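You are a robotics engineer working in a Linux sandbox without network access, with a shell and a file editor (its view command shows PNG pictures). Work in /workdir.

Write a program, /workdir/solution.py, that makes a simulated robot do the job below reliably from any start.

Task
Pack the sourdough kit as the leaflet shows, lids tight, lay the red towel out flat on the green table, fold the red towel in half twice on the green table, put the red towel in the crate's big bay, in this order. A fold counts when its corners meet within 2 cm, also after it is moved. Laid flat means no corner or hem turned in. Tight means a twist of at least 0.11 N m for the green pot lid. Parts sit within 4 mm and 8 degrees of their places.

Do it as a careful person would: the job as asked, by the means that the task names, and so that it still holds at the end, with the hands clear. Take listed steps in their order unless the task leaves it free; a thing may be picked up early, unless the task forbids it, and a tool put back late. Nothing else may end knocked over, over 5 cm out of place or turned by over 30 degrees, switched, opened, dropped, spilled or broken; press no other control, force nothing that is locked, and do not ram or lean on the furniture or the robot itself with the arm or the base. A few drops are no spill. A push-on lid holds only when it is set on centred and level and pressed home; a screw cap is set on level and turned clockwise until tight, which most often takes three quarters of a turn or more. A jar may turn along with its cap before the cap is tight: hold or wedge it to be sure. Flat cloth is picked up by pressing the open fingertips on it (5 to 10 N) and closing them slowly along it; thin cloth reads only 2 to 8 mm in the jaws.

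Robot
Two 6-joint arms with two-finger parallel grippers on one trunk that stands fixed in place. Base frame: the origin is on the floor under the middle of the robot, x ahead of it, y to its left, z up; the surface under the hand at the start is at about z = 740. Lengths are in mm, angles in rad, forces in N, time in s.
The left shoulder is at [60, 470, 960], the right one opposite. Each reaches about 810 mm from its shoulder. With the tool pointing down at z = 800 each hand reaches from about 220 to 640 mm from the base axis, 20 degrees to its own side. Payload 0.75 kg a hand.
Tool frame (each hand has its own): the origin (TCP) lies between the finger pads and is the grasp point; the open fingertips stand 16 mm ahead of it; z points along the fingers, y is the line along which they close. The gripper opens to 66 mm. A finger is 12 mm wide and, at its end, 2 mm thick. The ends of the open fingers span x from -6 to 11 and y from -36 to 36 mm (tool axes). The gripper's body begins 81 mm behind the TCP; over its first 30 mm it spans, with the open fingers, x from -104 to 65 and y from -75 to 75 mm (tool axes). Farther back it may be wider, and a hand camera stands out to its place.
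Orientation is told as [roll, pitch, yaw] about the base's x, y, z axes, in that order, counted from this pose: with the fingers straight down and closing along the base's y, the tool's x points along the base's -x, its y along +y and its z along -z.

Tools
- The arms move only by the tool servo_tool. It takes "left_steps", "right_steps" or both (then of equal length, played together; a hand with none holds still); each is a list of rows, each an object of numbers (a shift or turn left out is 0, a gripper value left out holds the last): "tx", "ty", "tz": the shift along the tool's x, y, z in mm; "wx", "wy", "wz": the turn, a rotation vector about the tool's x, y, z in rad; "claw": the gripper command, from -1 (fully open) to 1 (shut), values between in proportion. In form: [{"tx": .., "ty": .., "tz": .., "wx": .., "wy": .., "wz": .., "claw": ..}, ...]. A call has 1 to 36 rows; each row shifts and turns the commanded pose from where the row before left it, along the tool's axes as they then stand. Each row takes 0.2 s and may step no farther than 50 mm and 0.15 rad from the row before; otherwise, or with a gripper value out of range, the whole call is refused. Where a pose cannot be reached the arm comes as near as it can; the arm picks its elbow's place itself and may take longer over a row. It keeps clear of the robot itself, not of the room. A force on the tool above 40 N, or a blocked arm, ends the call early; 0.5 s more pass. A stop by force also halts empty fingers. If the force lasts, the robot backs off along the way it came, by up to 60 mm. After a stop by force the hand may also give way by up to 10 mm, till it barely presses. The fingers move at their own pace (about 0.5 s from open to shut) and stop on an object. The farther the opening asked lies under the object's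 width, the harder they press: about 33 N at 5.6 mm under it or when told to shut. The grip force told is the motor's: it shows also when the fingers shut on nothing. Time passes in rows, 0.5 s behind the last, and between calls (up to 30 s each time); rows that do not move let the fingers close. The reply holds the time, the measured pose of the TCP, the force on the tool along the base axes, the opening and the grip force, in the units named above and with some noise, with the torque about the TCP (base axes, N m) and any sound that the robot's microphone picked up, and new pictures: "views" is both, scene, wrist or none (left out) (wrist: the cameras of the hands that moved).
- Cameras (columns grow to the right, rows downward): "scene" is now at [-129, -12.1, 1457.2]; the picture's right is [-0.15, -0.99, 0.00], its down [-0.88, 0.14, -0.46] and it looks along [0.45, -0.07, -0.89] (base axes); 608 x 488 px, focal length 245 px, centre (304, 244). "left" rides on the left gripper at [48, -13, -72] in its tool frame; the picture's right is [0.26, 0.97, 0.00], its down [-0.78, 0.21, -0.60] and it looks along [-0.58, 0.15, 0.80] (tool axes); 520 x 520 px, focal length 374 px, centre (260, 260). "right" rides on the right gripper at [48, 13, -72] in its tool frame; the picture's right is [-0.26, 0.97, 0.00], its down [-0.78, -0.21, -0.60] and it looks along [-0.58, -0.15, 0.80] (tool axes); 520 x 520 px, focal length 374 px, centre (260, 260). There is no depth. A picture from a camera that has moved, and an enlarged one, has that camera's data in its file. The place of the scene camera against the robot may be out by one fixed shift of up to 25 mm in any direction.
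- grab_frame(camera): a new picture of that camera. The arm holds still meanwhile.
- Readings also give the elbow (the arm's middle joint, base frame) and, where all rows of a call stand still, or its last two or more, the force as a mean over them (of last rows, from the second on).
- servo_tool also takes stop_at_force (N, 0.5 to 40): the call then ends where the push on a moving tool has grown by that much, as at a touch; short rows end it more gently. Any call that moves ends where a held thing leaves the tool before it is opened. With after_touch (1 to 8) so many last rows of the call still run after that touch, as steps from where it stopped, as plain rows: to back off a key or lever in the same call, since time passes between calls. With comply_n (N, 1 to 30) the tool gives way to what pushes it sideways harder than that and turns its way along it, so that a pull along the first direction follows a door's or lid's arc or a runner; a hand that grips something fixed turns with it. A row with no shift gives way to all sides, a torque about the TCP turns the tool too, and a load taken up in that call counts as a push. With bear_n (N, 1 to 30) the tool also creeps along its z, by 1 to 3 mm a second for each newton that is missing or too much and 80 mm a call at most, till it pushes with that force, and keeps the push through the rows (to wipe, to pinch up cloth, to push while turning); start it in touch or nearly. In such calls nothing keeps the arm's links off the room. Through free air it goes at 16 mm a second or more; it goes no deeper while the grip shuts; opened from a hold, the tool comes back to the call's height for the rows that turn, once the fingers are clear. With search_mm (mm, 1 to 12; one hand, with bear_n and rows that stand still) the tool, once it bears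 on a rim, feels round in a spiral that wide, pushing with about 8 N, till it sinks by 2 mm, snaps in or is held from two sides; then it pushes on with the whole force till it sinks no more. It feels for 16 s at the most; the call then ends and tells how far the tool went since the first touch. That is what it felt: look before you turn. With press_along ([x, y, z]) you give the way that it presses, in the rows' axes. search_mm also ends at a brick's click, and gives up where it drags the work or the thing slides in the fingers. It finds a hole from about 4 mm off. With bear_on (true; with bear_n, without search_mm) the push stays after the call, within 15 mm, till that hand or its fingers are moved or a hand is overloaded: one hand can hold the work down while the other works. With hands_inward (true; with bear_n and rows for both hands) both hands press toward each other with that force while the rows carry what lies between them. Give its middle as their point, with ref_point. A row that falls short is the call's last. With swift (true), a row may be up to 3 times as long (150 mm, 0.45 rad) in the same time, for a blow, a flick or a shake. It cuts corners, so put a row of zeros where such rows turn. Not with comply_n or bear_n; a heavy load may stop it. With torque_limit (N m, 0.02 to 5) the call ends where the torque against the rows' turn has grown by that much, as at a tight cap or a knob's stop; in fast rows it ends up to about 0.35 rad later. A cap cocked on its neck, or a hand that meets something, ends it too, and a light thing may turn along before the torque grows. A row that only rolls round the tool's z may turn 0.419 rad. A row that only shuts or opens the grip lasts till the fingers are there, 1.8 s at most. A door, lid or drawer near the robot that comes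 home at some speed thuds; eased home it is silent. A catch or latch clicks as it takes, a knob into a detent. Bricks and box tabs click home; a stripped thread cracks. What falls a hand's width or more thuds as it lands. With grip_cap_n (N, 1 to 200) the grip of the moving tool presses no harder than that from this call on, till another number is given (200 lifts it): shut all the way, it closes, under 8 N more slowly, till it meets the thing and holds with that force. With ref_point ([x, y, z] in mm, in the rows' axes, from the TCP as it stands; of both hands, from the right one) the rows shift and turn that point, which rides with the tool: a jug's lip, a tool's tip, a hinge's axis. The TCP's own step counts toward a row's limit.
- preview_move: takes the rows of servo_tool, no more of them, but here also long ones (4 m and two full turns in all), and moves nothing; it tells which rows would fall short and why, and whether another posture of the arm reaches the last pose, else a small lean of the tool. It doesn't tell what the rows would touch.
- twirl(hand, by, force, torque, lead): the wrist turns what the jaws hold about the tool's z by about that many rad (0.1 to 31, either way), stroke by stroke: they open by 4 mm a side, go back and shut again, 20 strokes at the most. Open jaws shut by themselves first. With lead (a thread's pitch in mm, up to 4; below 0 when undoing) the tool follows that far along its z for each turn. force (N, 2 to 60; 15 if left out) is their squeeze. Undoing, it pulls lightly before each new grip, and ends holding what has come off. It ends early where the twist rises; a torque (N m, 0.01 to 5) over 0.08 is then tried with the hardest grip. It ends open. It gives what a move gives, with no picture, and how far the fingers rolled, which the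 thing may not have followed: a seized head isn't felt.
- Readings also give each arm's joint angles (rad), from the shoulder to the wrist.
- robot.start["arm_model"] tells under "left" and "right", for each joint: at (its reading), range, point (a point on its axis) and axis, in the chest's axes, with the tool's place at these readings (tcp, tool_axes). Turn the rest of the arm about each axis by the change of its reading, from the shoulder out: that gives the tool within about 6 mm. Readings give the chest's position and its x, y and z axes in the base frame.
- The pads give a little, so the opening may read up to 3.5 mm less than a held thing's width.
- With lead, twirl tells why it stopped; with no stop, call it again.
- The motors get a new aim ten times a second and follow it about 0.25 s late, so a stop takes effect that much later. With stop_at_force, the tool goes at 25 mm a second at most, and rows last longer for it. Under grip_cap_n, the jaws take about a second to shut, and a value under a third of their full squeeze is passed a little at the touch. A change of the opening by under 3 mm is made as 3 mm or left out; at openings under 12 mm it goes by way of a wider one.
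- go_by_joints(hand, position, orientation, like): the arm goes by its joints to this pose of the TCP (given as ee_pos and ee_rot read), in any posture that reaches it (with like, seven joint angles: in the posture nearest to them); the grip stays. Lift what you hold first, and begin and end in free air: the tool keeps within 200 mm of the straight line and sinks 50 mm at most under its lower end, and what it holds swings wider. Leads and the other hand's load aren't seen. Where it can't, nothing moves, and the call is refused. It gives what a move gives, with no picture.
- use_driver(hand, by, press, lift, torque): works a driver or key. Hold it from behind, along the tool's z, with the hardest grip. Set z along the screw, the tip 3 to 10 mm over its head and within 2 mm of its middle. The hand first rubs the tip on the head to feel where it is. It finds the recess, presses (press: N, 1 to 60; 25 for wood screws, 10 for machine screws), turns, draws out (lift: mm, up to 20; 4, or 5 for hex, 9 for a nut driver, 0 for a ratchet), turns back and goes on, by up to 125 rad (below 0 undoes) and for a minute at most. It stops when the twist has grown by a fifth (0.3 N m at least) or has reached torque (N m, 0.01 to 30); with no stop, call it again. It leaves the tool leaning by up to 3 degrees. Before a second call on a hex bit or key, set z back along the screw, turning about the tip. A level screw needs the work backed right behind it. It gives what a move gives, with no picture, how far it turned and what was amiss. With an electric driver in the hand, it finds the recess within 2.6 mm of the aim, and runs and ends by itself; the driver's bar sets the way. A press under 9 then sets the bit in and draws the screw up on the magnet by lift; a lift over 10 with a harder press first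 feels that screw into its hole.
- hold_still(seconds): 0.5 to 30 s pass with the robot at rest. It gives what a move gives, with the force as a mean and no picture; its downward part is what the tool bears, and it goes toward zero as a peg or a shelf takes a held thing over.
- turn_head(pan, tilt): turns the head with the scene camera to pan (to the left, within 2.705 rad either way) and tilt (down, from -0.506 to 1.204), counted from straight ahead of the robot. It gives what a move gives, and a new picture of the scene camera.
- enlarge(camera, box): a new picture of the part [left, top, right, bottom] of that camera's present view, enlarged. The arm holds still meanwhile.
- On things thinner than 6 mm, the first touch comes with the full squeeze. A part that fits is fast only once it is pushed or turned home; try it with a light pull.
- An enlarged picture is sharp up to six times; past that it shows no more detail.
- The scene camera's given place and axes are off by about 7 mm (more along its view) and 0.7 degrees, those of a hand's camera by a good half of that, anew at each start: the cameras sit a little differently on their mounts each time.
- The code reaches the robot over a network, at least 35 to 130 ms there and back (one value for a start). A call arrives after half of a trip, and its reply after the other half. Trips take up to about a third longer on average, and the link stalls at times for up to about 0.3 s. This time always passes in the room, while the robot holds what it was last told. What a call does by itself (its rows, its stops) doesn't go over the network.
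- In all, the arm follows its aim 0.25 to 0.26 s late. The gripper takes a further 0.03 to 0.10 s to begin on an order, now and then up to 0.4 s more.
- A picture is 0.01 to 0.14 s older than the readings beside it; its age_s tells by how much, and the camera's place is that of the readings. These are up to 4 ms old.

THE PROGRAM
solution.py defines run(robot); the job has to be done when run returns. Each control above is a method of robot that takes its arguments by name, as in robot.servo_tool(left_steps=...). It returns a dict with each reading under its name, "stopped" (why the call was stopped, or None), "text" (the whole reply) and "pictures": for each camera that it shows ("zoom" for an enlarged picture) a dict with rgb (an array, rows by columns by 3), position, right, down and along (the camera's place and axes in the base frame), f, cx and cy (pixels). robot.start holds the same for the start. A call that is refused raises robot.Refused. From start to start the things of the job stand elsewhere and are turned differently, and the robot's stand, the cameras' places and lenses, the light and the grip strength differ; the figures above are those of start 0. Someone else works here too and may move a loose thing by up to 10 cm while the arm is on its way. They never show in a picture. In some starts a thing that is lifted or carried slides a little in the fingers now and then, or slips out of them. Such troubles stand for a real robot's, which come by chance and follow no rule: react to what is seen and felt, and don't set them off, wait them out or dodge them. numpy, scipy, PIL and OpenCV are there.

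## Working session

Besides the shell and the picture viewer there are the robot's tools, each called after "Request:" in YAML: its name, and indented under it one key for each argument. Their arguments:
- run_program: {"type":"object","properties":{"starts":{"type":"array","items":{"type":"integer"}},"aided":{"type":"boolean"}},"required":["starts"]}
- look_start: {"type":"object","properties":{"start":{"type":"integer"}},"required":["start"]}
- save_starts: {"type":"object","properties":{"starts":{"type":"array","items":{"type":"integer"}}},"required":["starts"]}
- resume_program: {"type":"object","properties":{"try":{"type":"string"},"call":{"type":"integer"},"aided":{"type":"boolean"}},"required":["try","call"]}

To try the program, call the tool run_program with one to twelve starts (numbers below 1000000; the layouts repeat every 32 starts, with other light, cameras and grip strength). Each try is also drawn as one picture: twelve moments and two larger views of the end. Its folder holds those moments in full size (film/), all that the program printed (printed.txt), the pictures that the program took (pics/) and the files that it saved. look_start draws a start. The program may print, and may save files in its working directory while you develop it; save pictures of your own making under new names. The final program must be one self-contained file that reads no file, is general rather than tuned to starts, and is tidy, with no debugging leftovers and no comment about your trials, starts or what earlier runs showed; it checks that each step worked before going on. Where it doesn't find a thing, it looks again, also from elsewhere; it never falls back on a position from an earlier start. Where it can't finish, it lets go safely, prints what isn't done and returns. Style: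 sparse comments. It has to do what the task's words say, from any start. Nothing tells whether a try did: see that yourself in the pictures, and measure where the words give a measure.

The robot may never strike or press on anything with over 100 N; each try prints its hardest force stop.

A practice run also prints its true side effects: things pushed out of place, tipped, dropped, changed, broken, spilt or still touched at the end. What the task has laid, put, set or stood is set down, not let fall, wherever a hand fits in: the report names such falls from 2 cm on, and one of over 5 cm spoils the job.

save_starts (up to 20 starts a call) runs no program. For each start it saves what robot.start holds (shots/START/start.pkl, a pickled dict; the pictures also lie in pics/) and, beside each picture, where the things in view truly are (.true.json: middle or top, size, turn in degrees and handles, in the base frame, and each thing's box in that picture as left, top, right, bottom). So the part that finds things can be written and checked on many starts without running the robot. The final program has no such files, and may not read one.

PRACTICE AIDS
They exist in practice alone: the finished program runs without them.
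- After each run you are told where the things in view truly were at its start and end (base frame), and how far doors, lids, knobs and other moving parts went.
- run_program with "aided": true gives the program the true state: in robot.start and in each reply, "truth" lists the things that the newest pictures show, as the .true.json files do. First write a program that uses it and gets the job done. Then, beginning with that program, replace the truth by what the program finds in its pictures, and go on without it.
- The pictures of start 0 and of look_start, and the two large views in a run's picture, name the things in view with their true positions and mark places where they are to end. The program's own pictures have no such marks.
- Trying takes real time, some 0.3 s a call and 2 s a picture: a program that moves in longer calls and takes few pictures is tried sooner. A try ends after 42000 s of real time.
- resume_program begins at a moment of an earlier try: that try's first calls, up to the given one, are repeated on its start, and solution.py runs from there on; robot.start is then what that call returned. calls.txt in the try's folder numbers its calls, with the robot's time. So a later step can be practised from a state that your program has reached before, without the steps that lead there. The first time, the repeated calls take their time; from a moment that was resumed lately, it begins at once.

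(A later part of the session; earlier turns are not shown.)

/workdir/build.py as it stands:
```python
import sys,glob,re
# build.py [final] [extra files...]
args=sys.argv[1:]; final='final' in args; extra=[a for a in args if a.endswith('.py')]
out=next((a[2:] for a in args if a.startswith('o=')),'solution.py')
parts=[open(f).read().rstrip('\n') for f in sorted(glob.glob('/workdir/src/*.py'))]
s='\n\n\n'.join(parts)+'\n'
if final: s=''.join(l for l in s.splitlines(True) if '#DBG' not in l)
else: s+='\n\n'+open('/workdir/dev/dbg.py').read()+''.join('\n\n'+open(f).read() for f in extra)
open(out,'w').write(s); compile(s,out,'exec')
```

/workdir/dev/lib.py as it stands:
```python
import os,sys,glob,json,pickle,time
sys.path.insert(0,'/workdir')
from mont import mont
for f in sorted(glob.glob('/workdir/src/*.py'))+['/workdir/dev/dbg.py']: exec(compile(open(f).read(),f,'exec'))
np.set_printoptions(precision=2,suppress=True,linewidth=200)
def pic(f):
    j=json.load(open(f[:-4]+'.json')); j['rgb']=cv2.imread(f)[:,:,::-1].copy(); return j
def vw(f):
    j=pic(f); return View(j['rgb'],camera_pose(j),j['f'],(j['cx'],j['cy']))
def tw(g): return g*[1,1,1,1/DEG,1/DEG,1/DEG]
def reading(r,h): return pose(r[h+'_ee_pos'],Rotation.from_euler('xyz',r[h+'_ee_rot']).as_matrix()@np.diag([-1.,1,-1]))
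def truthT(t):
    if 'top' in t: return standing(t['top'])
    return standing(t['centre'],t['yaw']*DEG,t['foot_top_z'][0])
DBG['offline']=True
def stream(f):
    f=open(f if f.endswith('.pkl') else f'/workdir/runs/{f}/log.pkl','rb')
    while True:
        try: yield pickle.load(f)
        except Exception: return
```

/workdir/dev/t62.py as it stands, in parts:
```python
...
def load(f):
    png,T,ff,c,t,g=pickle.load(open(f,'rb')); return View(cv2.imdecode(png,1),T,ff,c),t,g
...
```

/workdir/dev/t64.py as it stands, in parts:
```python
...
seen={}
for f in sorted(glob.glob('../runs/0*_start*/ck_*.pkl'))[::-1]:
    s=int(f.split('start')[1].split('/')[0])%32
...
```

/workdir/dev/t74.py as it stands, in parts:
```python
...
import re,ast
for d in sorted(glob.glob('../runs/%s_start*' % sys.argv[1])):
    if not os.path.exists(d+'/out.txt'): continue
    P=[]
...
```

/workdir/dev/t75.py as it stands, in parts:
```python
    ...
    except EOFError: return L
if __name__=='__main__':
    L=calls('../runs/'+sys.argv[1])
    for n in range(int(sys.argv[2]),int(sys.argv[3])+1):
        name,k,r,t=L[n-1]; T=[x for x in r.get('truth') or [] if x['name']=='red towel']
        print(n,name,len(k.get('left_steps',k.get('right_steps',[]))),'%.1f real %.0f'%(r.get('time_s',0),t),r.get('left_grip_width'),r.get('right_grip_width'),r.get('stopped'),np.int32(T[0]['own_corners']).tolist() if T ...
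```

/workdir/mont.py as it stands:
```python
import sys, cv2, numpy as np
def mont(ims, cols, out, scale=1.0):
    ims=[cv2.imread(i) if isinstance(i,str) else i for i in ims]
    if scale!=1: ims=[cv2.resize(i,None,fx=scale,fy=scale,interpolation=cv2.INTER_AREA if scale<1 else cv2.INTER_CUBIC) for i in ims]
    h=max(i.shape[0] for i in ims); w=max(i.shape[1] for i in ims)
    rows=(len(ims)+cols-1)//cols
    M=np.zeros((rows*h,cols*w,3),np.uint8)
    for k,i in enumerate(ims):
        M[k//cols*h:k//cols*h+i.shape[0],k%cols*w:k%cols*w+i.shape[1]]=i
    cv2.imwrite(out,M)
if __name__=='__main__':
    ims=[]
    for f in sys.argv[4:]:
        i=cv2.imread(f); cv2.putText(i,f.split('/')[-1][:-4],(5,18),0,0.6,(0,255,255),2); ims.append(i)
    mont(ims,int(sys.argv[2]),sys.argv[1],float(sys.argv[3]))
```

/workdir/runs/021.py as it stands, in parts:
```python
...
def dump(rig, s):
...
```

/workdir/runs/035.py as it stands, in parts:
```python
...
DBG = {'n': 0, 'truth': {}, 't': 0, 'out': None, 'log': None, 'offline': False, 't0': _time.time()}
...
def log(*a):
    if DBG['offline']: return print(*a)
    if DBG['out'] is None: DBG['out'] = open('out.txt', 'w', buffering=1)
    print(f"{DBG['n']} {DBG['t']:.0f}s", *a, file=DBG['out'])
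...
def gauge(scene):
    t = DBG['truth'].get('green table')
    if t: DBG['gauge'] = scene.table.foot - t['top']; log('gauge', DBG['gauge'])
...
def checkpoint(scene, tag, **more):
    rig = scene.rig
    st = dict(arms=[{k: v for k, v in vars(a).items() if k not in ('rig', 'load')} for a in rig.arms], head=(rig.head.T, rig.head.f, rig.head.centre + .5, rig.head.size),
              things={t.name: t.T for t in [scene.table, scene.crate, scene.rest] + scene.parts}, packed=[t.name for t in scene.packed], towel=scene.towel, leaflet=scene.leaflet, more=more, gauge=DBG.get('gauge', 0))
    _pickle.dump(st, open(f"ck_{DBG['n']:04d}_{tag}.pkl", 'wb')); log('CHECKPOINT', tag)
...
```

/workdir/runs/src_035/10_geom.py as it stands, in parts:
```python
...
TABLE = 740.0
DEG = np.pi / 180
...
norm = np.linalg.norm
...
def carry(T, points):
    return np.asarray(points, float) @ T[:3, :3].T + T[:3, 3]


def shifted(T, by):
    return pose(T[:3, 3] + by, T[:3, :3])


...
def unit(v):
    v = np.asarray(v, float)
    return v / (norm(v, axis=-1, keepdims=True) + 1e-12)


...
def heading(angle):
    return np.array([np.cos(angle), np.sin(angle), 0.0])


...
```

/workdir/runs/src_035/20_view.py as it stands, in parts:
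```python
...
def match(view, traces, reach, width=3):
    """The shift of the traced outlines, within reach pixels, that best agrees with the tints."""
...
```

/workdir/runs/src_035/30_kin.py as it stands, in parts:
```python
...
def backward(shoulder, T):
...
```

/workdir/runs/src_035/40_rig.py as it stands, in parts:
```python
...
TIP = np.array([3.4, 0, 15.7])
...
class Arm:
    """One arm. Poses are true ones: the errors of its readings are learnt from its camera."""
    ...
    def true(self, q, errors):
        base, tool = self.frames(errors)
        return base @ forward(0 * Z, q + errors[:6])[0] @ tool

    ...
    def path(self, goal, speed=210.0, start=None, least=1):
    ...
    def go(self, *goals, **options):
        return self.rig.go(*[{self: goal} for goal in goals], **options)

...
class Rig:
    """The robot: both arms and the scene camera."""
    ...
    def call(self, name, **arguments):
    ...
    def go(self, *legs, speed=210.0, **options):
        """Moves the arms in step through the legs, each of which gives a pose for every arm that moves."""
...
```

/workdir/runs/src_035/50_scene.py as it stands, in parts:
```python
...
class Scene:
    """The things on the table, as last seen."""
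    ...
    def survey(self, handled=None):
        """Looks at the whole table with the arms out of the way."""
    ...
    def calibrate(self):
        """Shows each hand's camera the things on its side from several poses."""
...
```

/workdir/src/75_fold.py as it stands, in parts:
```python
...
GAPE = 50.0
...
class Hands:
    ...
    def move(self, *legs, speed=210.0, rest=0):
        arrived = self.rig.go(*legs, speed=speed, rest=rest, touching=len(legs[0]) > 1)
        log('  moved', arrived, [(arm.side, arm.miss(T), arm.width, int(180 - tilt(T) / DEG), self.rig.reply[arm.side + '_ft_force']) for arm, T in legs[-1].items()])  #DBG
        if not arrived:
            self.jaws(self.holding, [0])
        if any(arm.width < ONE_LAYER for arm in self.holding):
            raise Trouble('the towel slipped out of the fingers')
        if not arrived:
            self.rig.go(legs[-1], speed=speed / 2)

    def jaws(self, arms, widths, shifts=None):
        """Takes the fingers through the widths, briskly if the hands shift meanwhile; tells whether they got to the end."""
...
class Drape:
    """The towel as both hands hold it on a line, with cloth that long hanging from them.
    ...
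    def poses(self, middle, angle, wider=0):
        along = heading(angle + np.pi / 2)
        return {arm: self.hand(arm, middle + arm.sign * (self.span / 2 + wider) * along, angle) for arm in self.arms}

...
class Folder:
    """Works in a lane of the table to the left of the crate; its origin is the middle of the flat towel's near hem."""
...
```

```bash
cd /workdir/dev && export OMP_NUM_THREADS=1 && cat > t76.py <<'E'
# gather symmetry and resulting offsets for halving pinches
from lib import *
import re
for d in sorted(glob.glob('../runs/%s_start*' % sys.argv[1])):
    if not os.path.exists(d+'/out.txt'): continue
    O=open(d+'/out.txt').read().splitlines(); P={}
    for l in O:
        m=re.match(r'(\d+) \d+s pinch (\w+) \[(.*?)\] lean (\d+) \[(.*?)\] ([\d.]+) ([\d.]+) (\d+)',l)
        if m: P.setdefault(int(m[1]),{})[m[2]]=(np.array(m[3].split(),float),np.array(m[5].split(),float),float(m[6]),float(m[7]),int(m[8]))
    P={n:p for n,p in P.items() if len(p)==2}
    if not P: continue
    laid=[int(l.split()[0]) for l in O if 'CLOTH laid' in l]
    C=[None]; 
    for name,k,r,t in stream(d+'/log.pkl'):
        T=[x for x in r.get('truth') or [] if x['name']=='red towel']; C.append(np.array(T[0]['own_corners']) if T else None)
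    for n,p in P.items():
        m=next((x for x in laid if n<x<n+16),None)
        if m is None or any(C[i] is None for i in (n-2,n,m)) or p['left'][3]!=50: continue
        a,b=p['left'][0],p['right'][0]; u=unit(a-b); w=np.cross(u,Z); A=C[n-2]; s=(A-a)@w; t=(A-a)@u
        if not(np.abs(np.abs(s)-185)<25).all(): continue
        order=np.lexsort((np.round(t/100),s>0)); D=(C[n]-A)
        two=norm(a-b)<200
        F=C[m]; 
        if two: near,far=[i for i in range(4) if s[i]<0],[i for i in range(4) if s[i]>0]; print('Q',d[8:].replace('_start','/'),n,'dist',np.int32(s[near+far]),'moved',np.int32(D[near+far]@w),'lat',np.int32(D[near+far]@u),'t0',np.int32(t[near+far]),'laid',np.int32((F-np.median(F,0))[near+far,:2]).tolist(),p['left'][2],p['right'][2])
        else:
            h=heading(25*DEG) if 1 else X; out=[]
            for i,j in (order[[0,2]],order[[1,3]]):
                pre=s[j]+s[i]; mv=(D[j]+D[i])@w; out.append('pre %3d mv %3d,%3d sum %3d got %3d lat %3d(%3d)'%(pre,D[i]@w,D[j]@w,pre+mv,(F[j]-F[i])@h,(F[j]-F[i])@np.cross(Z,h),t[j]-t[i]))
            print('H',d[8:].replace('_start','/'),n,' | '.join(out),p['right'][2],p['left'][2])
E
python3 t76.py '03[0125]' | sort
```

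```text
H 031/34 1058 pre -11 mv  17,-14 sum  -7 got  12 lat   0(  0) | pre  -5 mv  15,-16 sum  -6 got  10 lat   0( -5) 2.2 6.0
H 031/44 791 pre  13 mv  16,-17 sum  13 got   4 lat   0(  4) | pre  12 mv  15,-13 sum  13 got  14 lat  -1( -1) 7.5 7.5
H 031/48 1023 pre -11 mv  19,-11 sum  -2 got   0 lat  -1(  9) | pre -16 mv  16,-16 sum -16 got   7 lat   0(  5) 2.4 7.3
H 031/48 1524 pre -11 mv  21,-16 sum  -5 got  19 lat -11(  4) | pre -14 mv  21, -8 sum  -2 got  49 lat -17(-12) 2.4 8.4
H 031/50 975 pre  15 mv  19,-14 sum  20 got   4 lat   2(  2) | pre  12 mv  17,-16 sum  14 got   4 lat   0( -3) 2.4 2.4
H 031/55 888 pre  18 mv  15,-15 sum  19 got   2 lat   2(  3) | pre  16 mv  19,-15 sum  19 got   3 lat  -1(  0) 3.0 2.5
H 032/10 205 pre  -5 mv  19,-13 sum   0 got   0 lat   5(  5) | pre -13 mv  19,-19 sum -13 got  -7 lat  10(  6) 2.2 9.5
H 032/19 368 pre  -1 mv  22,-39 sum -18 got -29 lat -13( -6) | pre -11 mv  25,-20 sum  -6 got -32 lat -21(-17) 9.9 7.4
H 032/24 480 pre -11 mv  22,-12 sum  -1 got  18 lat -20(-11) | pre -13 mv  37,-22 sum   0 got -10 lat -67( -5) 7.4 2.6
H 032/25 353 pre  -4 mv  22,-18 sum   0 got  14 lat   8( 11) | pre  -2 mv  19,-14 sum   2 got   4 lat   2(  0) 5.9 7.3
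H 032/42 313 pre  -5 mv  20,-15 sum   0 got   7 lat  -1( -1) | pre  -5 mv  18,-18 sum  -5 got   2 lat  -5(-11) 3.0 2.6
H 032/57 255 pre  -4 mv  21,-13 sum   3 got   8 lat   6( 11) | pre  -8 mv  21,-17 sum  -5 got  16 lat -13(  0) 2.8 9.3
H 035/0 337 pre   2 mv  17,-18 sum   2 got   8 lat   4(  2) | pre   0 mv  21,-15 sum   4 got   4 lat   0(  0) 5.0 4.3
H 035/2 302 pre  -4 mv  16,-16 sum  -5 got   3 lat   3(  4) | pre  -4 mv  18,-18 sum  -3 got   5 lat  -1(  1) 7.5 7.5
H 035/4 333 pre -16 mv  20,-13 sum  -9 got   3 lat   0( -1) | pre -16 mv  19,-14 sum -11 got   3 lat  -4( -3) 2.2 2.7
H 035/4 570 pre -19 mv  51,-19 sum  11 got  -3 lat   2( 11) | pre -16 mv  21,-12 sum  -8 got   8 lat   0(  5) 8.7 2.4
H 035/7 392 pre -19 mv  21,-13 sum -11 got   4 lat  13( 11) | pre -17 mv  24,-22 sum -15 got -10 lat   9(  4) 6.6 3.0
Q 031/44 822 dist [-206 -205  187  186] moved [ 24  26 -15 -16] lat [6 4 0 0] t0 [19 35 29 25] laid [[-4, -5], [-41, 1], [6, 1], [4, -1]] 7.0 8.1
Q 031/48 1054 dist [-185 -186  206  206] moved [ 22  22 -17 -16] lat [ 7  7  0 -1] t0 [10  4  4  5] laid [[-18, 12], [-8, 3], [8, -3], [14, -3]] 8.4 7.3
Q 031/55 919 dist [-183 -184  207  206] moved [ 20  19 -17 -17] lat [ 2  3 -1 -1] t0 [29 25 25 27] laid [[-26, 10], [1, -10], [7, -3], [-1, 3]] 7.1 7.6
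Q 032/19 450 dist [-195 -179  200  190] moved [ 23  19 -14 -18] lat [12 10 -4  0] t0 [ 26  -8 -11  17] laid [[10, -1], [-78, 28], [-10, -11], [13, 1]] 7.0 7.8
Q 032/25 413 dist [-192 -178  187  179] moved [  5  -8 -11 -16] lat [12 17 -7 -8] t0 [-26 -36  13  28] laid [[60, 18], [-97, -18], [-60, -72], [71, 45]] 7.0 5.0
Q 035/0 371 dist [-193 -193  198  194] moved [ 21  22 -15 -14] lat [0 0 0 0] t0 [23 18 13 21] laid [[-11, 1], [0, -11], [5, 0], [0, 0]] 7.9 8.3
Q 035/2 336 dist [-197 -198  194  190] moved [ 19  20 -20 -19] lat [0 0 5 4] t0 [22 17 12 16] laid [[-12, 8], [2, -2], [7, -5], [-2, 2]] 4.6 8.1
Q 035/4 367 dist [-195 -199  191  191] moved [ 21  21 -14 -15] lat [3 4 0 0] t0 [20 18 11 14] laid [[-13, 4], [2, -2], [1, -1], [-1, 1]] 8.5 8.1
Q 035/7 426 dist [-194 -185  202  188] moved [ 27  26 -11 -10] lat [ 7  6 -6 -5] t0 [18 27  9 12] laid [[7, 1], [8, -1], [-21, 14], [-7, -4]] 7.9 8.2
```

```bash
cd /workdir/dev && export OMP_NUM_THREADS=1 && cat > t77.py <<'E'
# hand poses round the halving pinches, in the learnt frame
from lib import *
import re
def arms_of(d,n):
    f=max((f for f in glob.glob(d+'/ck_*.pkl') if int(f.split('ck_')[1][:4])<n),default=None); st=pickle.load(open(f,'rb')); A={}
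    for x in st['arms']: a=Arm.__new__(Arm); vars(a).update(x); A[a.side]=a
    return A,st['gauge']
def tool(a,r): return a.true(backward(a.shoulder,reading(r,a.side)),a.errors)
if __name__=='__main__':
  for d in sorted(glob.glob('../runs/%s_start*' % sys.argv[1])):
    O=open(d+'/out.txt').read().splitlines(); P={}
    for l in O:
        m=re.match(r'(\d+) \d+s pinch (\w+) \[(.*?)\] lean (\d+) \[(.*?)\] ([\d.]+) ([\d.]+) (\d+)',l)
        if m and int(m[8])>15 and float(m[7])==50: P.setdefault(int(m[1]),{})[m[2]]=np.array(m[3].split(),float)
    P={n:p for n,p in P.items() if len(p)==2}
    if not P: continue
    R=[None]+[r for _,_,r,_ in stream(d+'/log.pkl')]
    for n,p in P.items():
        A,g=arms_of(d,n); u=unit(p['left']-p['right']); w=np.cross(u,Z); out=[]
        for h in ('left','right'):
            for k in (n-1,n,n+1):
                T=tool(A[h],R[k]); e=carry(T,TIP)-p[h]; y=T[:3,1]*np.sign(T[:3,1]@w); out.append('%4.1f,%3.1f r%4.1f F%3d'%(e@w,e[2],y[2]/DEG,np.dot(R[k][h+'_ft_force'],w)))
            out.append('|')
        C=[np.array(x['own_corners']) for k in (n-2,n) for x in R[k].get('truth') or [] if x['name']=='red towel']
        print(d[8:].replace('_start','/'),n,'  '.join(out),[np.int32((c+g-p['left'])@w).tolist() for c in C])
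E
python3 t77.py '03[15]'
```

```text
031/44 822 -0.3,1.8 r 0.1 F -3   1.7,2.1 r 0.2 F -4   0.7,9.9 r-0.0 F 11  |   0.4,2.8 r 0.0 F  4   0.6,2.9 r-0.1 F  0   0.2,11.8 r 0.0 F -6  | [[-201, -200, 192, 191], [-177, -174, 177, 175]]
031/48 1054 -0.5,1.2 r-0.1 F  3   1.5,1.4 r 0.4 F -3  -1.1,7.8 r-0.8 F  0  |   1.3,2.8 r 0.2 F  7  -0.6,2.9 r-0.1 F  3  -0.0,9.2 r 0.2 F-11  | [[193, 193, -198, -199], [175, 177, -175, -177]]
031/55 919  0.6,2.3 r-0.0 F  6   1.7,2.6 r 0.2 F -7   2.3,12.3 r-0.0 F  9  |  -2.7,2.6 r 0.1 F  2  -4.0,2.7 r 0.0 F  1  -0.4,9.6 r 0.3 F -8  | [[-198, -199, 193, 191], [-178, -179, 175, 174]]
035/0 371 -1.1,2.1 r-0.4 F -7   1.2,1.9 r-0.0 F -5  -0.3,10.3 r-0.4 F 12  |   0.5,1.9 r 0.1 F  5  -0.6,2.3 r-0.1 F -3   2.8,11.0 r 0.1 F -2  | [[192, 188, -199, -199], [177, 174, -178, -177]]
035/2 336 -1.1,0.5 r-0.1 F  0  -1.1,0.8 r-0.1 F  4  -0.3,9.8 r-0.4 F  9  |  -0.8,1.1 r 0.0 F  0  -0.8,1.3 r-0.2 F  3   1.3,8.3 r 0.1 F -4  | [[192, 189, -199, -200], [172, 169, -179, -180]]
035/3 277 -0.3,1.3 r 0.0 F  3   2.0,1.6 r 0.4 F  5   0.6,9.9 r-0.0 F  4  |   0.4,1.7 r 0.1 F  0   0.9,2.1 r 0.0 F  0   2.9,8.3 r-0.2 F -8  | []
035/4 367 -0.1,1.3 r 0.2 F -8   2.4,1.5 r 0.6 F -1   1.4,12.2 r 0.2 F  7  |  -2.5,2.9 r 0.1 F  5  -3.2,2.9 r 0.0 F  2  -2.4,10.6 r-0.0 F -8  | [[189, 190, -197, -201], [174, 174, -176, -179]]
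035/6 308 -0.8,2.6 r-0.2 F -3   1.6,2.6 r 0.2 F -4  -0.2,11.9 r-0.2 F 11  |  -1.0,3.6 r 0.0 F  4  -1.6,3.7 r-0.1 F  3   1.9,4.3 r 0.1 F -3  | []
035/7 426 -2.0,2.4 r-0.1 F -7   1.4,2.5 r 0.2 F -3  -0.3,7.9 r-0.5 F 10  |  -1.3,5.1 r 0.2 F  6   0.5,5.5 r 0.0 F  2   3.1,6.5 r 0.3 F -3  | [[202, 188, -194, -185], [191, 177, -167, -159]]
035/9 293 -2.2,0.6 r-0.2 F -3  -0.4,0.6 r-0.0 F  5   2.7,23.3 r 0.7 F  0  |  -1.3,6.8 r-0.4 F  1  -1.1,6.7 r-0.3 F  3  -0.9,25.4 r-0.9 F  0  | []
```

```bash
cd /workdir && cat src/20_view.py
```

```text
# ---------------------------------------------------------------- pictures

# Each tint is a stretch in the plane of log(R/G) and log(B/G), with a tolerance.
TINTS = {
    'table': ((-.22, -.13), (-.29, -.19), .10),
    'green': ((-.60, -.28), (-1.2, -.48), .19),
    'yellow': ((.08, -.72), (.32, -1.9), .20),
    'blue': ((-.41, .21), (-.7, .5), .22),
    'purple': ((.19, .19), (.65, .65), .16),
    'red': ((.66, -.13), (1.7, -.3), .24),
    'wood': ((.12, -.24), (.30, -.60), .11),
    'grey': ((.01, -.07), (-.01, .06), .10),
}


class View:
    """A picture and the pose T of its camera."""

    def __init__(self, rgb, T, f, centre):
        self.T, self.f, self.centre = T, f, np.asarray(centre) - 0.5
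        self.rgb = cv2.GaussianBlur(np.asarray(rgb, np.float32), (0, 0), 0.8)
        self.size = np.array(self.rgb.shape[1::-1])
        self.clear = np.ones(self.rgb.shape[:2], np.float32)
        logs = np.log(self.rgb + 6)
        self.chroma = logs[..., ::2] - logs[..., 1:2]
        usual = np.float32([-.255, -.155])
        table = norm(self.chroma[::4, ::4] - usual, axis=2) < .16
        self.maps, self.light = {}, 150.0
        if table.sum() > 200:
            self.chroma -= np.median(self.chroma[::4, ::4][table], 0) - usual
            self.light = np.median(self.rgb[::4, ::4, 1][table])

    @property
    def eye(self):
        return self.T[:3, 3]

    def tint(self, name):
        if name not in self.maps:
            if name == 'white':
                self.maps[name] = self.tint('grey') * np.clip(5 * self.rgb[..., 1] / self.light - 2.2, 0, 1)
            else:
                a, b, tolerance = map(np.float32, TINTS[name])
                along = np.clip((self.chroma - a) @ (b - a) / ((b - a) @ (b - a)), 0, 1)
                off = norm(self.chroma - a - along[..., None] * (b - a), axis=2)
                self.maps[name] = np.clip(2 - 1.5 * off / tolerance, 0, 1)
        return self.maps[name]

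    def project(self, points):
        d = (np.asarray(points) - self.eye) @ self.T[:3, :3]
        return d[..., :2] / np.maximum(d[..., 2:], 1) * self.f + self.centre

    def onto(self, pixels, z):
        d = (np.asarray(pixels) - self.centre) / self.f @ self.T[:3, :2].T + self.T[:3, 2]
        return self.eye + d * (z - self.eye[2]) / d[..., 2:]

    def sees(self, points):
        return sample(self.clear, self.project(points)) > 0.99


def sample(image, pixels):
    grid = np.asarray(pixels, np.float32)
    if not grid.size:
        return np.zeros(grid.shape[:-1] + image.shape[2:])
    values = cv2.remap(image, grid.reshape(-1, grid.shape[-2], 2), None, cv2.INTER_LINEAR)
    return values.reshape(grid.shape[:-1] + image.shape[2:])


def camera_pose(picture):
    axes = np.array([picture['right'], picture['down'], picture['along']], float).T
    return pose(picture['position'], Rotation.from_matrix(axes).as_matrix())


def blobs(mask, least):
    """The connected patches of a mask, largest first."""
    count, labels, stats, _ = cv2.connectedComponentsWithStats(np.uint8(mask))
    order = sorted(range(1, count), key=lambda k: -stats[k, 4])
    return [labels == k for k in order if stats[k, 4] >= least]


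# ---------------------------------------------------------------- shapes

def drum(radius, low, high):
    return np.array([-radius, -radius, low]), np.array([radius, radius, high]), True


def block(low, high):
    return np.array(low, float), np.array(high, float), False


def line(a, b, out, step):
    """Edge samples: each a point, the edge's direction and the way out of the coloured side."""
    a, b = np.array(a, float), np.array(b, float)
    count = int(np.clip(norm(b - a) / step, 1, 120))
    points = a + (np.arange(count)[:, None] + 0.5) / count * (b - a)
    return np.stack(np.broadcast_arrays(points, unit(b - a), out), 1)


def ring(centre, radius, step, outward=1.0, rise=0.0):
    angles = np.linspace(0, 2 * np.pi, int(2 * np.pi * radius / step) + 6, endpoint=False)
    radial = np.c_[np.cos(angles), np.sin(angles), 0 * angles]
    return np.stack([centre + radius * radial, np.cross(Z, radial), outward * radial + rise * Z], 1)


def drum_outline(low, high, eye, step):
    radius, edges = high[0], []
    for z, side in ((low[2], -1), (high[2], 1)):
        rim = ring(z * Z, radius, step, 0.7, 0.7 * side)
        wall_shows = rim[:, 0, :2] @ eye[:2] > radius ** 2
        edges.append(rim[wall_shows != (side * (eye[2] - z) > 0)])
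    if norm(eye[:2]) > radius:
        for side in (-1, 1):
            out = heading(bearing(eye) + side * np.arccos(radius / norm(eye[:2])))
            edges.append(line(radius * out + low[2] * Z, radius * out + high[2] * Z, out, step))
    return edges


def block_outline(low, high, eye, step):
    faces = [(k, side, bound[k]) for k in range(3) for side, bound in ((-1, low), (1, high))]
    edges = []
    for i, si, ci in faces:
        for j, sj, cj in faces:
            if i != j and si * (eye[i] - ci) > 0 >= sj * (eye[j] - cj):
                a, b, out = low.copy(), high.copy(), np.zeros(3)
                a[[i, j]] = b[[i, j]] = ci, cj
                out[[i, j]] = 0.7 * si, 0.7 * sj
                edges.append(line(a, b, out, step))
    return edges


class Thing:
    """A rigid thing made of drums and blocks; T is the pose of the middle of its foot."""

    def __init__(self, name, tint, solids, rims=(), seat=None):
        self.name, self.tint, self.solids, self.rims, self.seat = name, tint, solids, rims, seat
        self.is_round = solids[0][2]
        self.radius = max(high[0] for _, high, _ in solids)
        self.width = 2 * max(high[1] for _, high, _ in solids)
        self.height = max([high[2] for _, high, _ in solids] + [centre[2] for centre, _ in rims])
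        self.turns = 24 if self.is_round else 2
        self.T, self.was_held = None, False

    @property
    def foot(self):
        return self.T[:3, 3]

    @property
    def middle(self):
        return carry(self.T, self.height / 2 * Z)

    @property
    def top(self):
        return max(carry(self.T, corners)[:, 2].max() for corners in self.corners())

    def girth(self, hold):
        """Its width between the fingers when hold is its pose in the tool frame."""
        return self.height if abs(hold[1, 2]) > 0.7 else self.width

    def posed(self, middle, yaw, fallen):
        return pose(middle, spin(yaw * Z) @ spin(np.pi / 2 * fallen * X)) @ pose(-self.height / 2 * Z)

    def corners(self):
        """For each solid, points that span it, in the thing's own frame."""
        for low, high, is_round in self.solids:
            plan = (ring(0 * Z, high[0], 12)[:, 0, :2] if is_round else
                    [(x, y) for x in np.linspace(low[0], high[0], 5) for y in (low[1], high[1])])
            yield np.array([[x, y, z] for x, y in plan for z in (low[2], high[2])])

    def cast(self, eye, points):
        """Where the rays from the eye first meet the thing; 1 is at the points."""
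        back = inverse(self.T)
        o = carry(back, eye)
        d = carry(back, points) - o + 1e-9
        nearest = np.full(len(d), np.inf)
        for low, high, is_round in self.solids:
            a, b = (low - o) / d, (high - o) / d
            near, far = np.minimum(a, b).max(1), np.maximum(a, b).min(1)
            if is_round:
                A, B = (d[:, :2] ** 2).sum(1), d[:, :2] @ o[:2]
                root = np.sqrt(np.maximum(B * B - A * (o[:2] @ o[:2] - high[0] ** 2), 0))
                near, far = np.maximum(near, (-B - root) / A), np.minimum(far, (root - B) / A)
            nearest = np.where((0 < near) & (near < far), np.minimum(nearest, near), nearest)
        return nearest

    def contour(self, eye, step):
        return np.vstack([edge for low, high, is_round in self.solids
                          for edge in (drum_outline if is_round else block_outline)(low, high, eye, step)])

    def markings(self, step):
        return [ring(np.array(centre, float), radius, step, -1.0) for centre, radius in self.rims]

    def outline(self, view):
        step = 4 * norm(view.eye - self.middle) / view.f
        contour = self.contour(carry(inverse(self.T), view.eye), step)
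        edges = np.vstack([contour] + self.markings(step)) @ self.T[:3, :3].T
        edges[:, 0] += self.foot
        meets = self.cast(view.eye, edges[:, 0] + 0.8 * edges[:, 2])
        return edges[np.where(np.arange(len(edges)) < len(contour), np.isinf(meets), meets > 0.999)]


class Crate(Thing):
    DECK, FLOOR = 23.0, 5.0
    HOLES = ((-78, -161, 27.3), (0, -161, 24.85), (78, -161, 22.4), (78, -95, 19.9), (-82, -95, 20.4))
    SLOT = np.array([0, -93.0, 0])
    BAY = np.array([0, 62.0, FLOOR])

    def __init__(self):
        solids = [block((-126, -195, 0), (126, -65, self.DECK)), block((-126, 190, 0), (126, 195, 36)),
                  block((-126, -65, 0), (-121, 195, 36)), block((121, -65, 0), (126, 195, 36))]
        super().__init__('crate', 'wood', solids, [((x, y, self.DECK), r) for x, y, r in self.HOLES])

    def contour(self, eye, step):
        edges = super().contour(eye, step)
        inside = (np.abs(edges[:, 0, :2]) < (125, 194)).all(1)
        edges[inside, 0, 2] = np.maximum(edges[inside, 0, 2], self.FLOOR)
        return edges

    def markings(self, step):
        slot = self.SLOT + self.DECK * Z
        sides = [line(slot + side * across - along, slot + side * across + along, -side * unit(across), step)
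                 for across, along in ((3.05 * Y, 40 * X), (41.3 * X, 2 * Y)) for side in (-1, 1)]
        return super().markings(step) + sides


class Table(Thing):
    def __init__(self):
        super().__init__('table', 'table', [block((-350, -600, -25), (350, 600, 0))])

    def contour(self, eye, step):
        edges = super().contour(eye, step)
        return edges[edges[:, 0, 2] > -0.1]


class Fingers(Thing):
    """The two wedges of a gripper, in its tool frame."""

    def __init__(self, opening):
        super().__init__('fingers', 'grey', [drum(1, 0, 1)])
        self.opening, self.T = opening, pose()

    def hulls(self, view, length):
        for side in (-1, 1):
            corners = np.array([[x, side * (self.opening / 2 + y), 15.7 - d] for d in (0, length)
                                for x in (8.4 + .196 * d, -1.6 - .353 * d) for y in (.095 * d, 1.65 + .445 * d)])
            yield corners[cv2.convexHull(np.float32(view.project(corners)), returnPoints=False)[:, 0]]

    def outline(self, view):
        edges = np.vstack([line(a, b, unit(np.cross(b - a, a - view.eye)), 0.8)
                           for hull in self.hulls(view, 30) for a, b in zip(hull, np.roll(hull, -1, 0))])
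        return edges[edges[:, 0, 2] > -6]

    def mask(self, view):
        for hull in self.hulls(view, 75):
            corners = np.int32(view.project(hull))
            cv2.fillConvexPoly(view.clear, corners, 0.0)
            cv2.polylines(view.clear, [corners], True, 0.0, 5)


# ---------------------------------------------------------------- fitting shapes to pictures

def trace(view, thing, others=()):
    """The thing's visible edge points, their pixels and their outward normals in the picture."""
    edges = thing.outline(view)
    edges = edges[view.sees(edges[:, 0])]
    for other in others:
        if other is not thing:
            behind = np.inf if other.tint == thing.tint else 1.0
            edges = edges[(other.cast(view.eye, edges[:, 0] + 1.5 * edges[:, 2] + 1.5 * Z) >= behind)
                          & (other.cast(view.eye, edges[:, 0] - edges[:, 2] + 1.5 * Z) >= 1.0)]
    pixels = view.project(edges[:, 0])
    normals = unit(view.project(edges[:, 0] + edges[:, 1]) - pixels)[:, ::-1] * (1, -1)
    outward = ((view.project(edges[:, 0] + edges[:, 2]) - pixels) * normals).sum(1)
    return edges[:, 0], pixels, normals * np.sign(outward)[:, None]


def probe(view, tint, pixels, normals, reach, any_edge=False):
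    """How far out along each normal the picture's edge lies, and how distinct it is (0 to 1)."""
    steps = np.arange(-reach - 3.5, reach + 3.6, 0.5)
    grid = pixels[:, None] + steps[:, None] * normals[:, None]
    beside = normals[:, None, ::-1] * (1.2, -1.2)
    rgb = (sample(view.rgb, grid + beside) + sample(view.rgb, grid - beside)) / 2
    member, clear = sample(view.tint(tint), grid), sample(view.clear, grid) > 0.99
    change = (rgb[:, 4:-8] - rgb[:, 8:-4]) / (rgb.mean((1, 2), keepdims=True) + 20)
    contrast = norm(change, axis=2)
    fitting = np.maximum(member[:, :-12] - member[:, 12:], 0)
    if tint in ('wood', 'white'):
        fitting = np.maximum(fitting, member[:, :-12] * np.minimum(change[..., 0] * 8, 1))
    if any_edge:
        fitting = np.maximum(fitting, np.minimum(5 * contrast, 0.7))
    fitting *= clear[:, :-12] & clear[:, 12:]
    before, middle, after = contrast[:, :-2], contrast[:, 1:-1], contrast[:, 2:]
    fitting = fitting[:, 1:-1] * (middle >= np.maximum(before, after))
    offsets = steps[7:-7] + (after - before) / np.maximum(8 * middle - 4 * before - 4 * after, 1e-3)
    best = np.arange(len(pixels)), (middle * fitting * np.exp(-0.5 * (steps[7:-7] / reach) ** 2)).argmax(1)
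    return np.clip(offsets[best], -reach, reach), fitting[best]


def match(view, traces, reach, width=3):
    """The shift of the traced outlines, within reach pixels, that best agrees with the tints."""
    span = np.arange(-(reach // width), reach // width + 1) * width
    shifts = np.stack(np.meshgrid(span, span), -1).reshape(-1, 1, 2)
    score, count = np.zeros(len(shifts)), 8
    for tint, (_, pixels, normals) in traces:
        if len(pixels):
            some = slice(None, None, 1 + len(pixels) // 120)
            at, out = pixels[some] + shifts, width * normals[some]
            inside, outside = sample(view.tint(tint), at - out), sample(view.tint(tint), at + out)
            if tint == 'wood':
                darker = sample(view.rgb, at + out)[..., 0] / (sample(view.rgb, at - out)[..., 0] + 1)
                outside = outside * np.clip(5 * darker - 3.7, 0, 1)
            score += (inside * (1 - outside) * sample(view.clear, at + out)).sum(1)
            count += at.shape[1]
    best = score.argmax()
    return score[best] / count, shifts[best, 0]


def overlap(view, thing, others):
    """How well the thing's coloured faces take in the patch of its tint, which glare and labels may thin out."""
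    steps = np.linspace(-0.72, 0.72, 40) * max(thing.height, 2 * thing.radius)
    points = thing.middle + np.array(list(itertools.product(steps, steps))) @ view.T[:3, :2].T
    for other in others:
        if other is not thing:
            points = points[other.cast(view.eye, points) >= (np.inf if other.tint == thing.tint else 1.0)]
    points = points[view.sees(points)]
    depths = np.minimum(thing.cast(view.eye, points), 2)
    hits = carry(inverse(thing.T), view.eye + depths[:, None] * (points - view.eye))
    expected = depths < 2
    for centre, radius in thing.rims:
        expected &= norm(hits - centre, axis=1) > radius + 1
    seen = sample(view.tint(thing.tint), view.project(points)) > 0.5
    inside, filled = (expected & seen).sum() / (10 + np.array([seen.sum(), expected.sum()]))
    return inside * min(filled / 0.3, 0.8 + 0.2 * filled)


def slide(view, thing, poses, shifts):
    """Leaves the thing at the pose and shift whose outline lies best on the picture's edges."""
    soft = cv2.GaussianBlur(np.log(view.rgb + 15), (0, 0), 2.5)
    slopes = [cv2.Sobel(soft, cv2.CV_32F, 1 - k, k) * view.clear[..., None] for k in (0, 1)]
    options = []
    for thing.T in poses:
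        points, _, normals = (values[::3] for values in trace(view, thing))
        if len(points) > 8:
            pixels = view.project(points + shifts[:, None])
            across = norm(sum(sample(slopes[k], pixels) * normals[:, k, None] for k in (0, 1)), axis=2)
            scores = np.tanh(across / 0.5).mean(1) - 0.003 * norm(shifts, axis=1)
            options.append((scores.max(), shifted(thing.T, shifts[scores.argmax()])))
    thing.T = max(options, key=first, default=(0, thing.T))[1]


def aim(view, things, others, reach, rolls=(0,)):
    """Turns the camera so that the outlines of the things roughly cover them."""
    start, options = view.T, []
    for roll in rolls:
        view.T = start @ pose(R=spin(roll * DEG * Z))
        score, shift = match(view, [(thing.tint, trace(view, thing, others)) for thing in things], reach, 4)
        options.append((score, view.T @ pose(R=spin(np.array([shift[1], -shift[0], 0]) * 0.85 / view.f))))
    view.T = max(options, key=first)[1]


def align(view, loose, others=(), camera=spread(0, 0, 0, 0, 0, 0), reaches=(6, 4, 2.5, 2), start=None, any_edge=False):
    """Moves the camera and the loose things ({thing: covariance}) till their edges meet the picture's.

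    Returns the share of each thing's outline that was found, and the camera's new covariance."""
    bodies = [view] + list(loose)
    origins = [view.T if start is None else start] + [thing.T for thing in loose]
    prior = np.zeros((6 * len(bodies),) * 2)
    for k, covariance in enumerate([camera] + list(loose.values())):
        prior[6 * k:6 * k + 6, 6 * k:6 * k + 6] = np.linalg.inv(covariance)
    found, normal = dict.fromkeys(loose, 0.0), prior
    for reach in reaches:
        slopes, offsets, strengths = [], [], []
        for k, thing in enumerate(loose, 1):
            points, pixels, normals = trace(view, thing, others)
            if len(points) < 4:
                continue
            offset, strength = probe(view, thing.tint, pixels, normals, reach, any_edge)
            found[thing] = ((strength > 0.3) & (np.abs(offset) < 1.5)).sum() / (len(points) + 8)
            depth = (points - view.eye) @ view.T[:3, 2]
            pull = np.c_[view.f * normals, -((pixels - view.centre) * normals).sum(1)] / depth[:, None]
            pull = pull @ view.T[:3, :3].T
            slope = np.zeros((len(points), len(prior)))
            slope[:, :6] = -np.c_[pull, np.cross(points - view.eye, pull)]
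            slope[:, 6 * k:6 * k + 6] = np.c_[pull, np.cross(points - thing.foot, pull)]
            slopes.append(slope)
            offsets.append(offset)
            strengths.append(strength * (strength > 0.2))
        if not slopes:
            break
        slope, offset, strength = np.vstack(slopes), np.concatenate(offsets), np.concatenate(strengths)
        gone = np.concatenate([gap(origin, body.T) for origin, body in zip(origins, bodies)])
        step = np.zeros(len(prior))
        for scale in (1, 0.5, 0.35, 0.3):
            weight = strength / (1 + ((offset - slope @ step) / (scale * reach)) ** 2) ** 2
            normal = slope.T @ (weight[:, None] * slope) + prior
            step = np.linalg.solve(normal, slope.T @ (weight * offset) - prior @ gone)
        for body, twist in zip(bodies, step.reshape(-1, 6)):
            body.T = nudged(body.T, twist)
    return found, np.linalg.inv(normal)[:6, :6]
```

```bash
cd /workdir && cat > dev/x16.py <<'E'
def run(robot):
    rig = Rig(robot); s = Scene(rig); f = Folder(rig, s)
    s.survey(); gauge(s); s.calibrate()
    d = Drape(f.hands, 170); d.span = 137; out = []
    f.hands.jaws(rig.arms, [GAPE])
    for middle, angle, z in (((446, 130), -65, 100), ((446, 130), -65, 75), ((400, 40), 0, 80)):
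        d.middle, d.angle = np.array([*middle, TABLE + 2.]), angle * DEG
        if z != 75: rig.go({a: shifted(T, 140 * Z) for a, T in d.poses(d.middle, d.angle, 40).items()})
        rig.go({a: shifted(T, z * Z) for a, T in d.poses(d.middle, d.angle).items()}, speed=120, rest=2)
        shots = {a.side: rig.call('grab_frame', camera=a.side)['pictures'][a.side] for a in rig.arms}
        out.append((rig.reply, shots))
        for h, p in shots.items(): cv2.imwrite(f"s{DBG['n']:04d}_{h}.jpg", np.asarray(p['rgb'])[..., ::-1])
        if z == 75: rig.go({a: shifted(T, 140 * Z) for a, T in d.poses(d.middle, d.angle, 40).items()}, {a: shifted(T, 140 * Z) for a, T in d.poses(d.middle, -30 * DEG, 40).items()})
    _pickle.dump(out, open('mutual.pkl', 'wb')); checkpoint(s, 'end')
E
python3 build.py dev/x16.py
```

```text
(no output)
```

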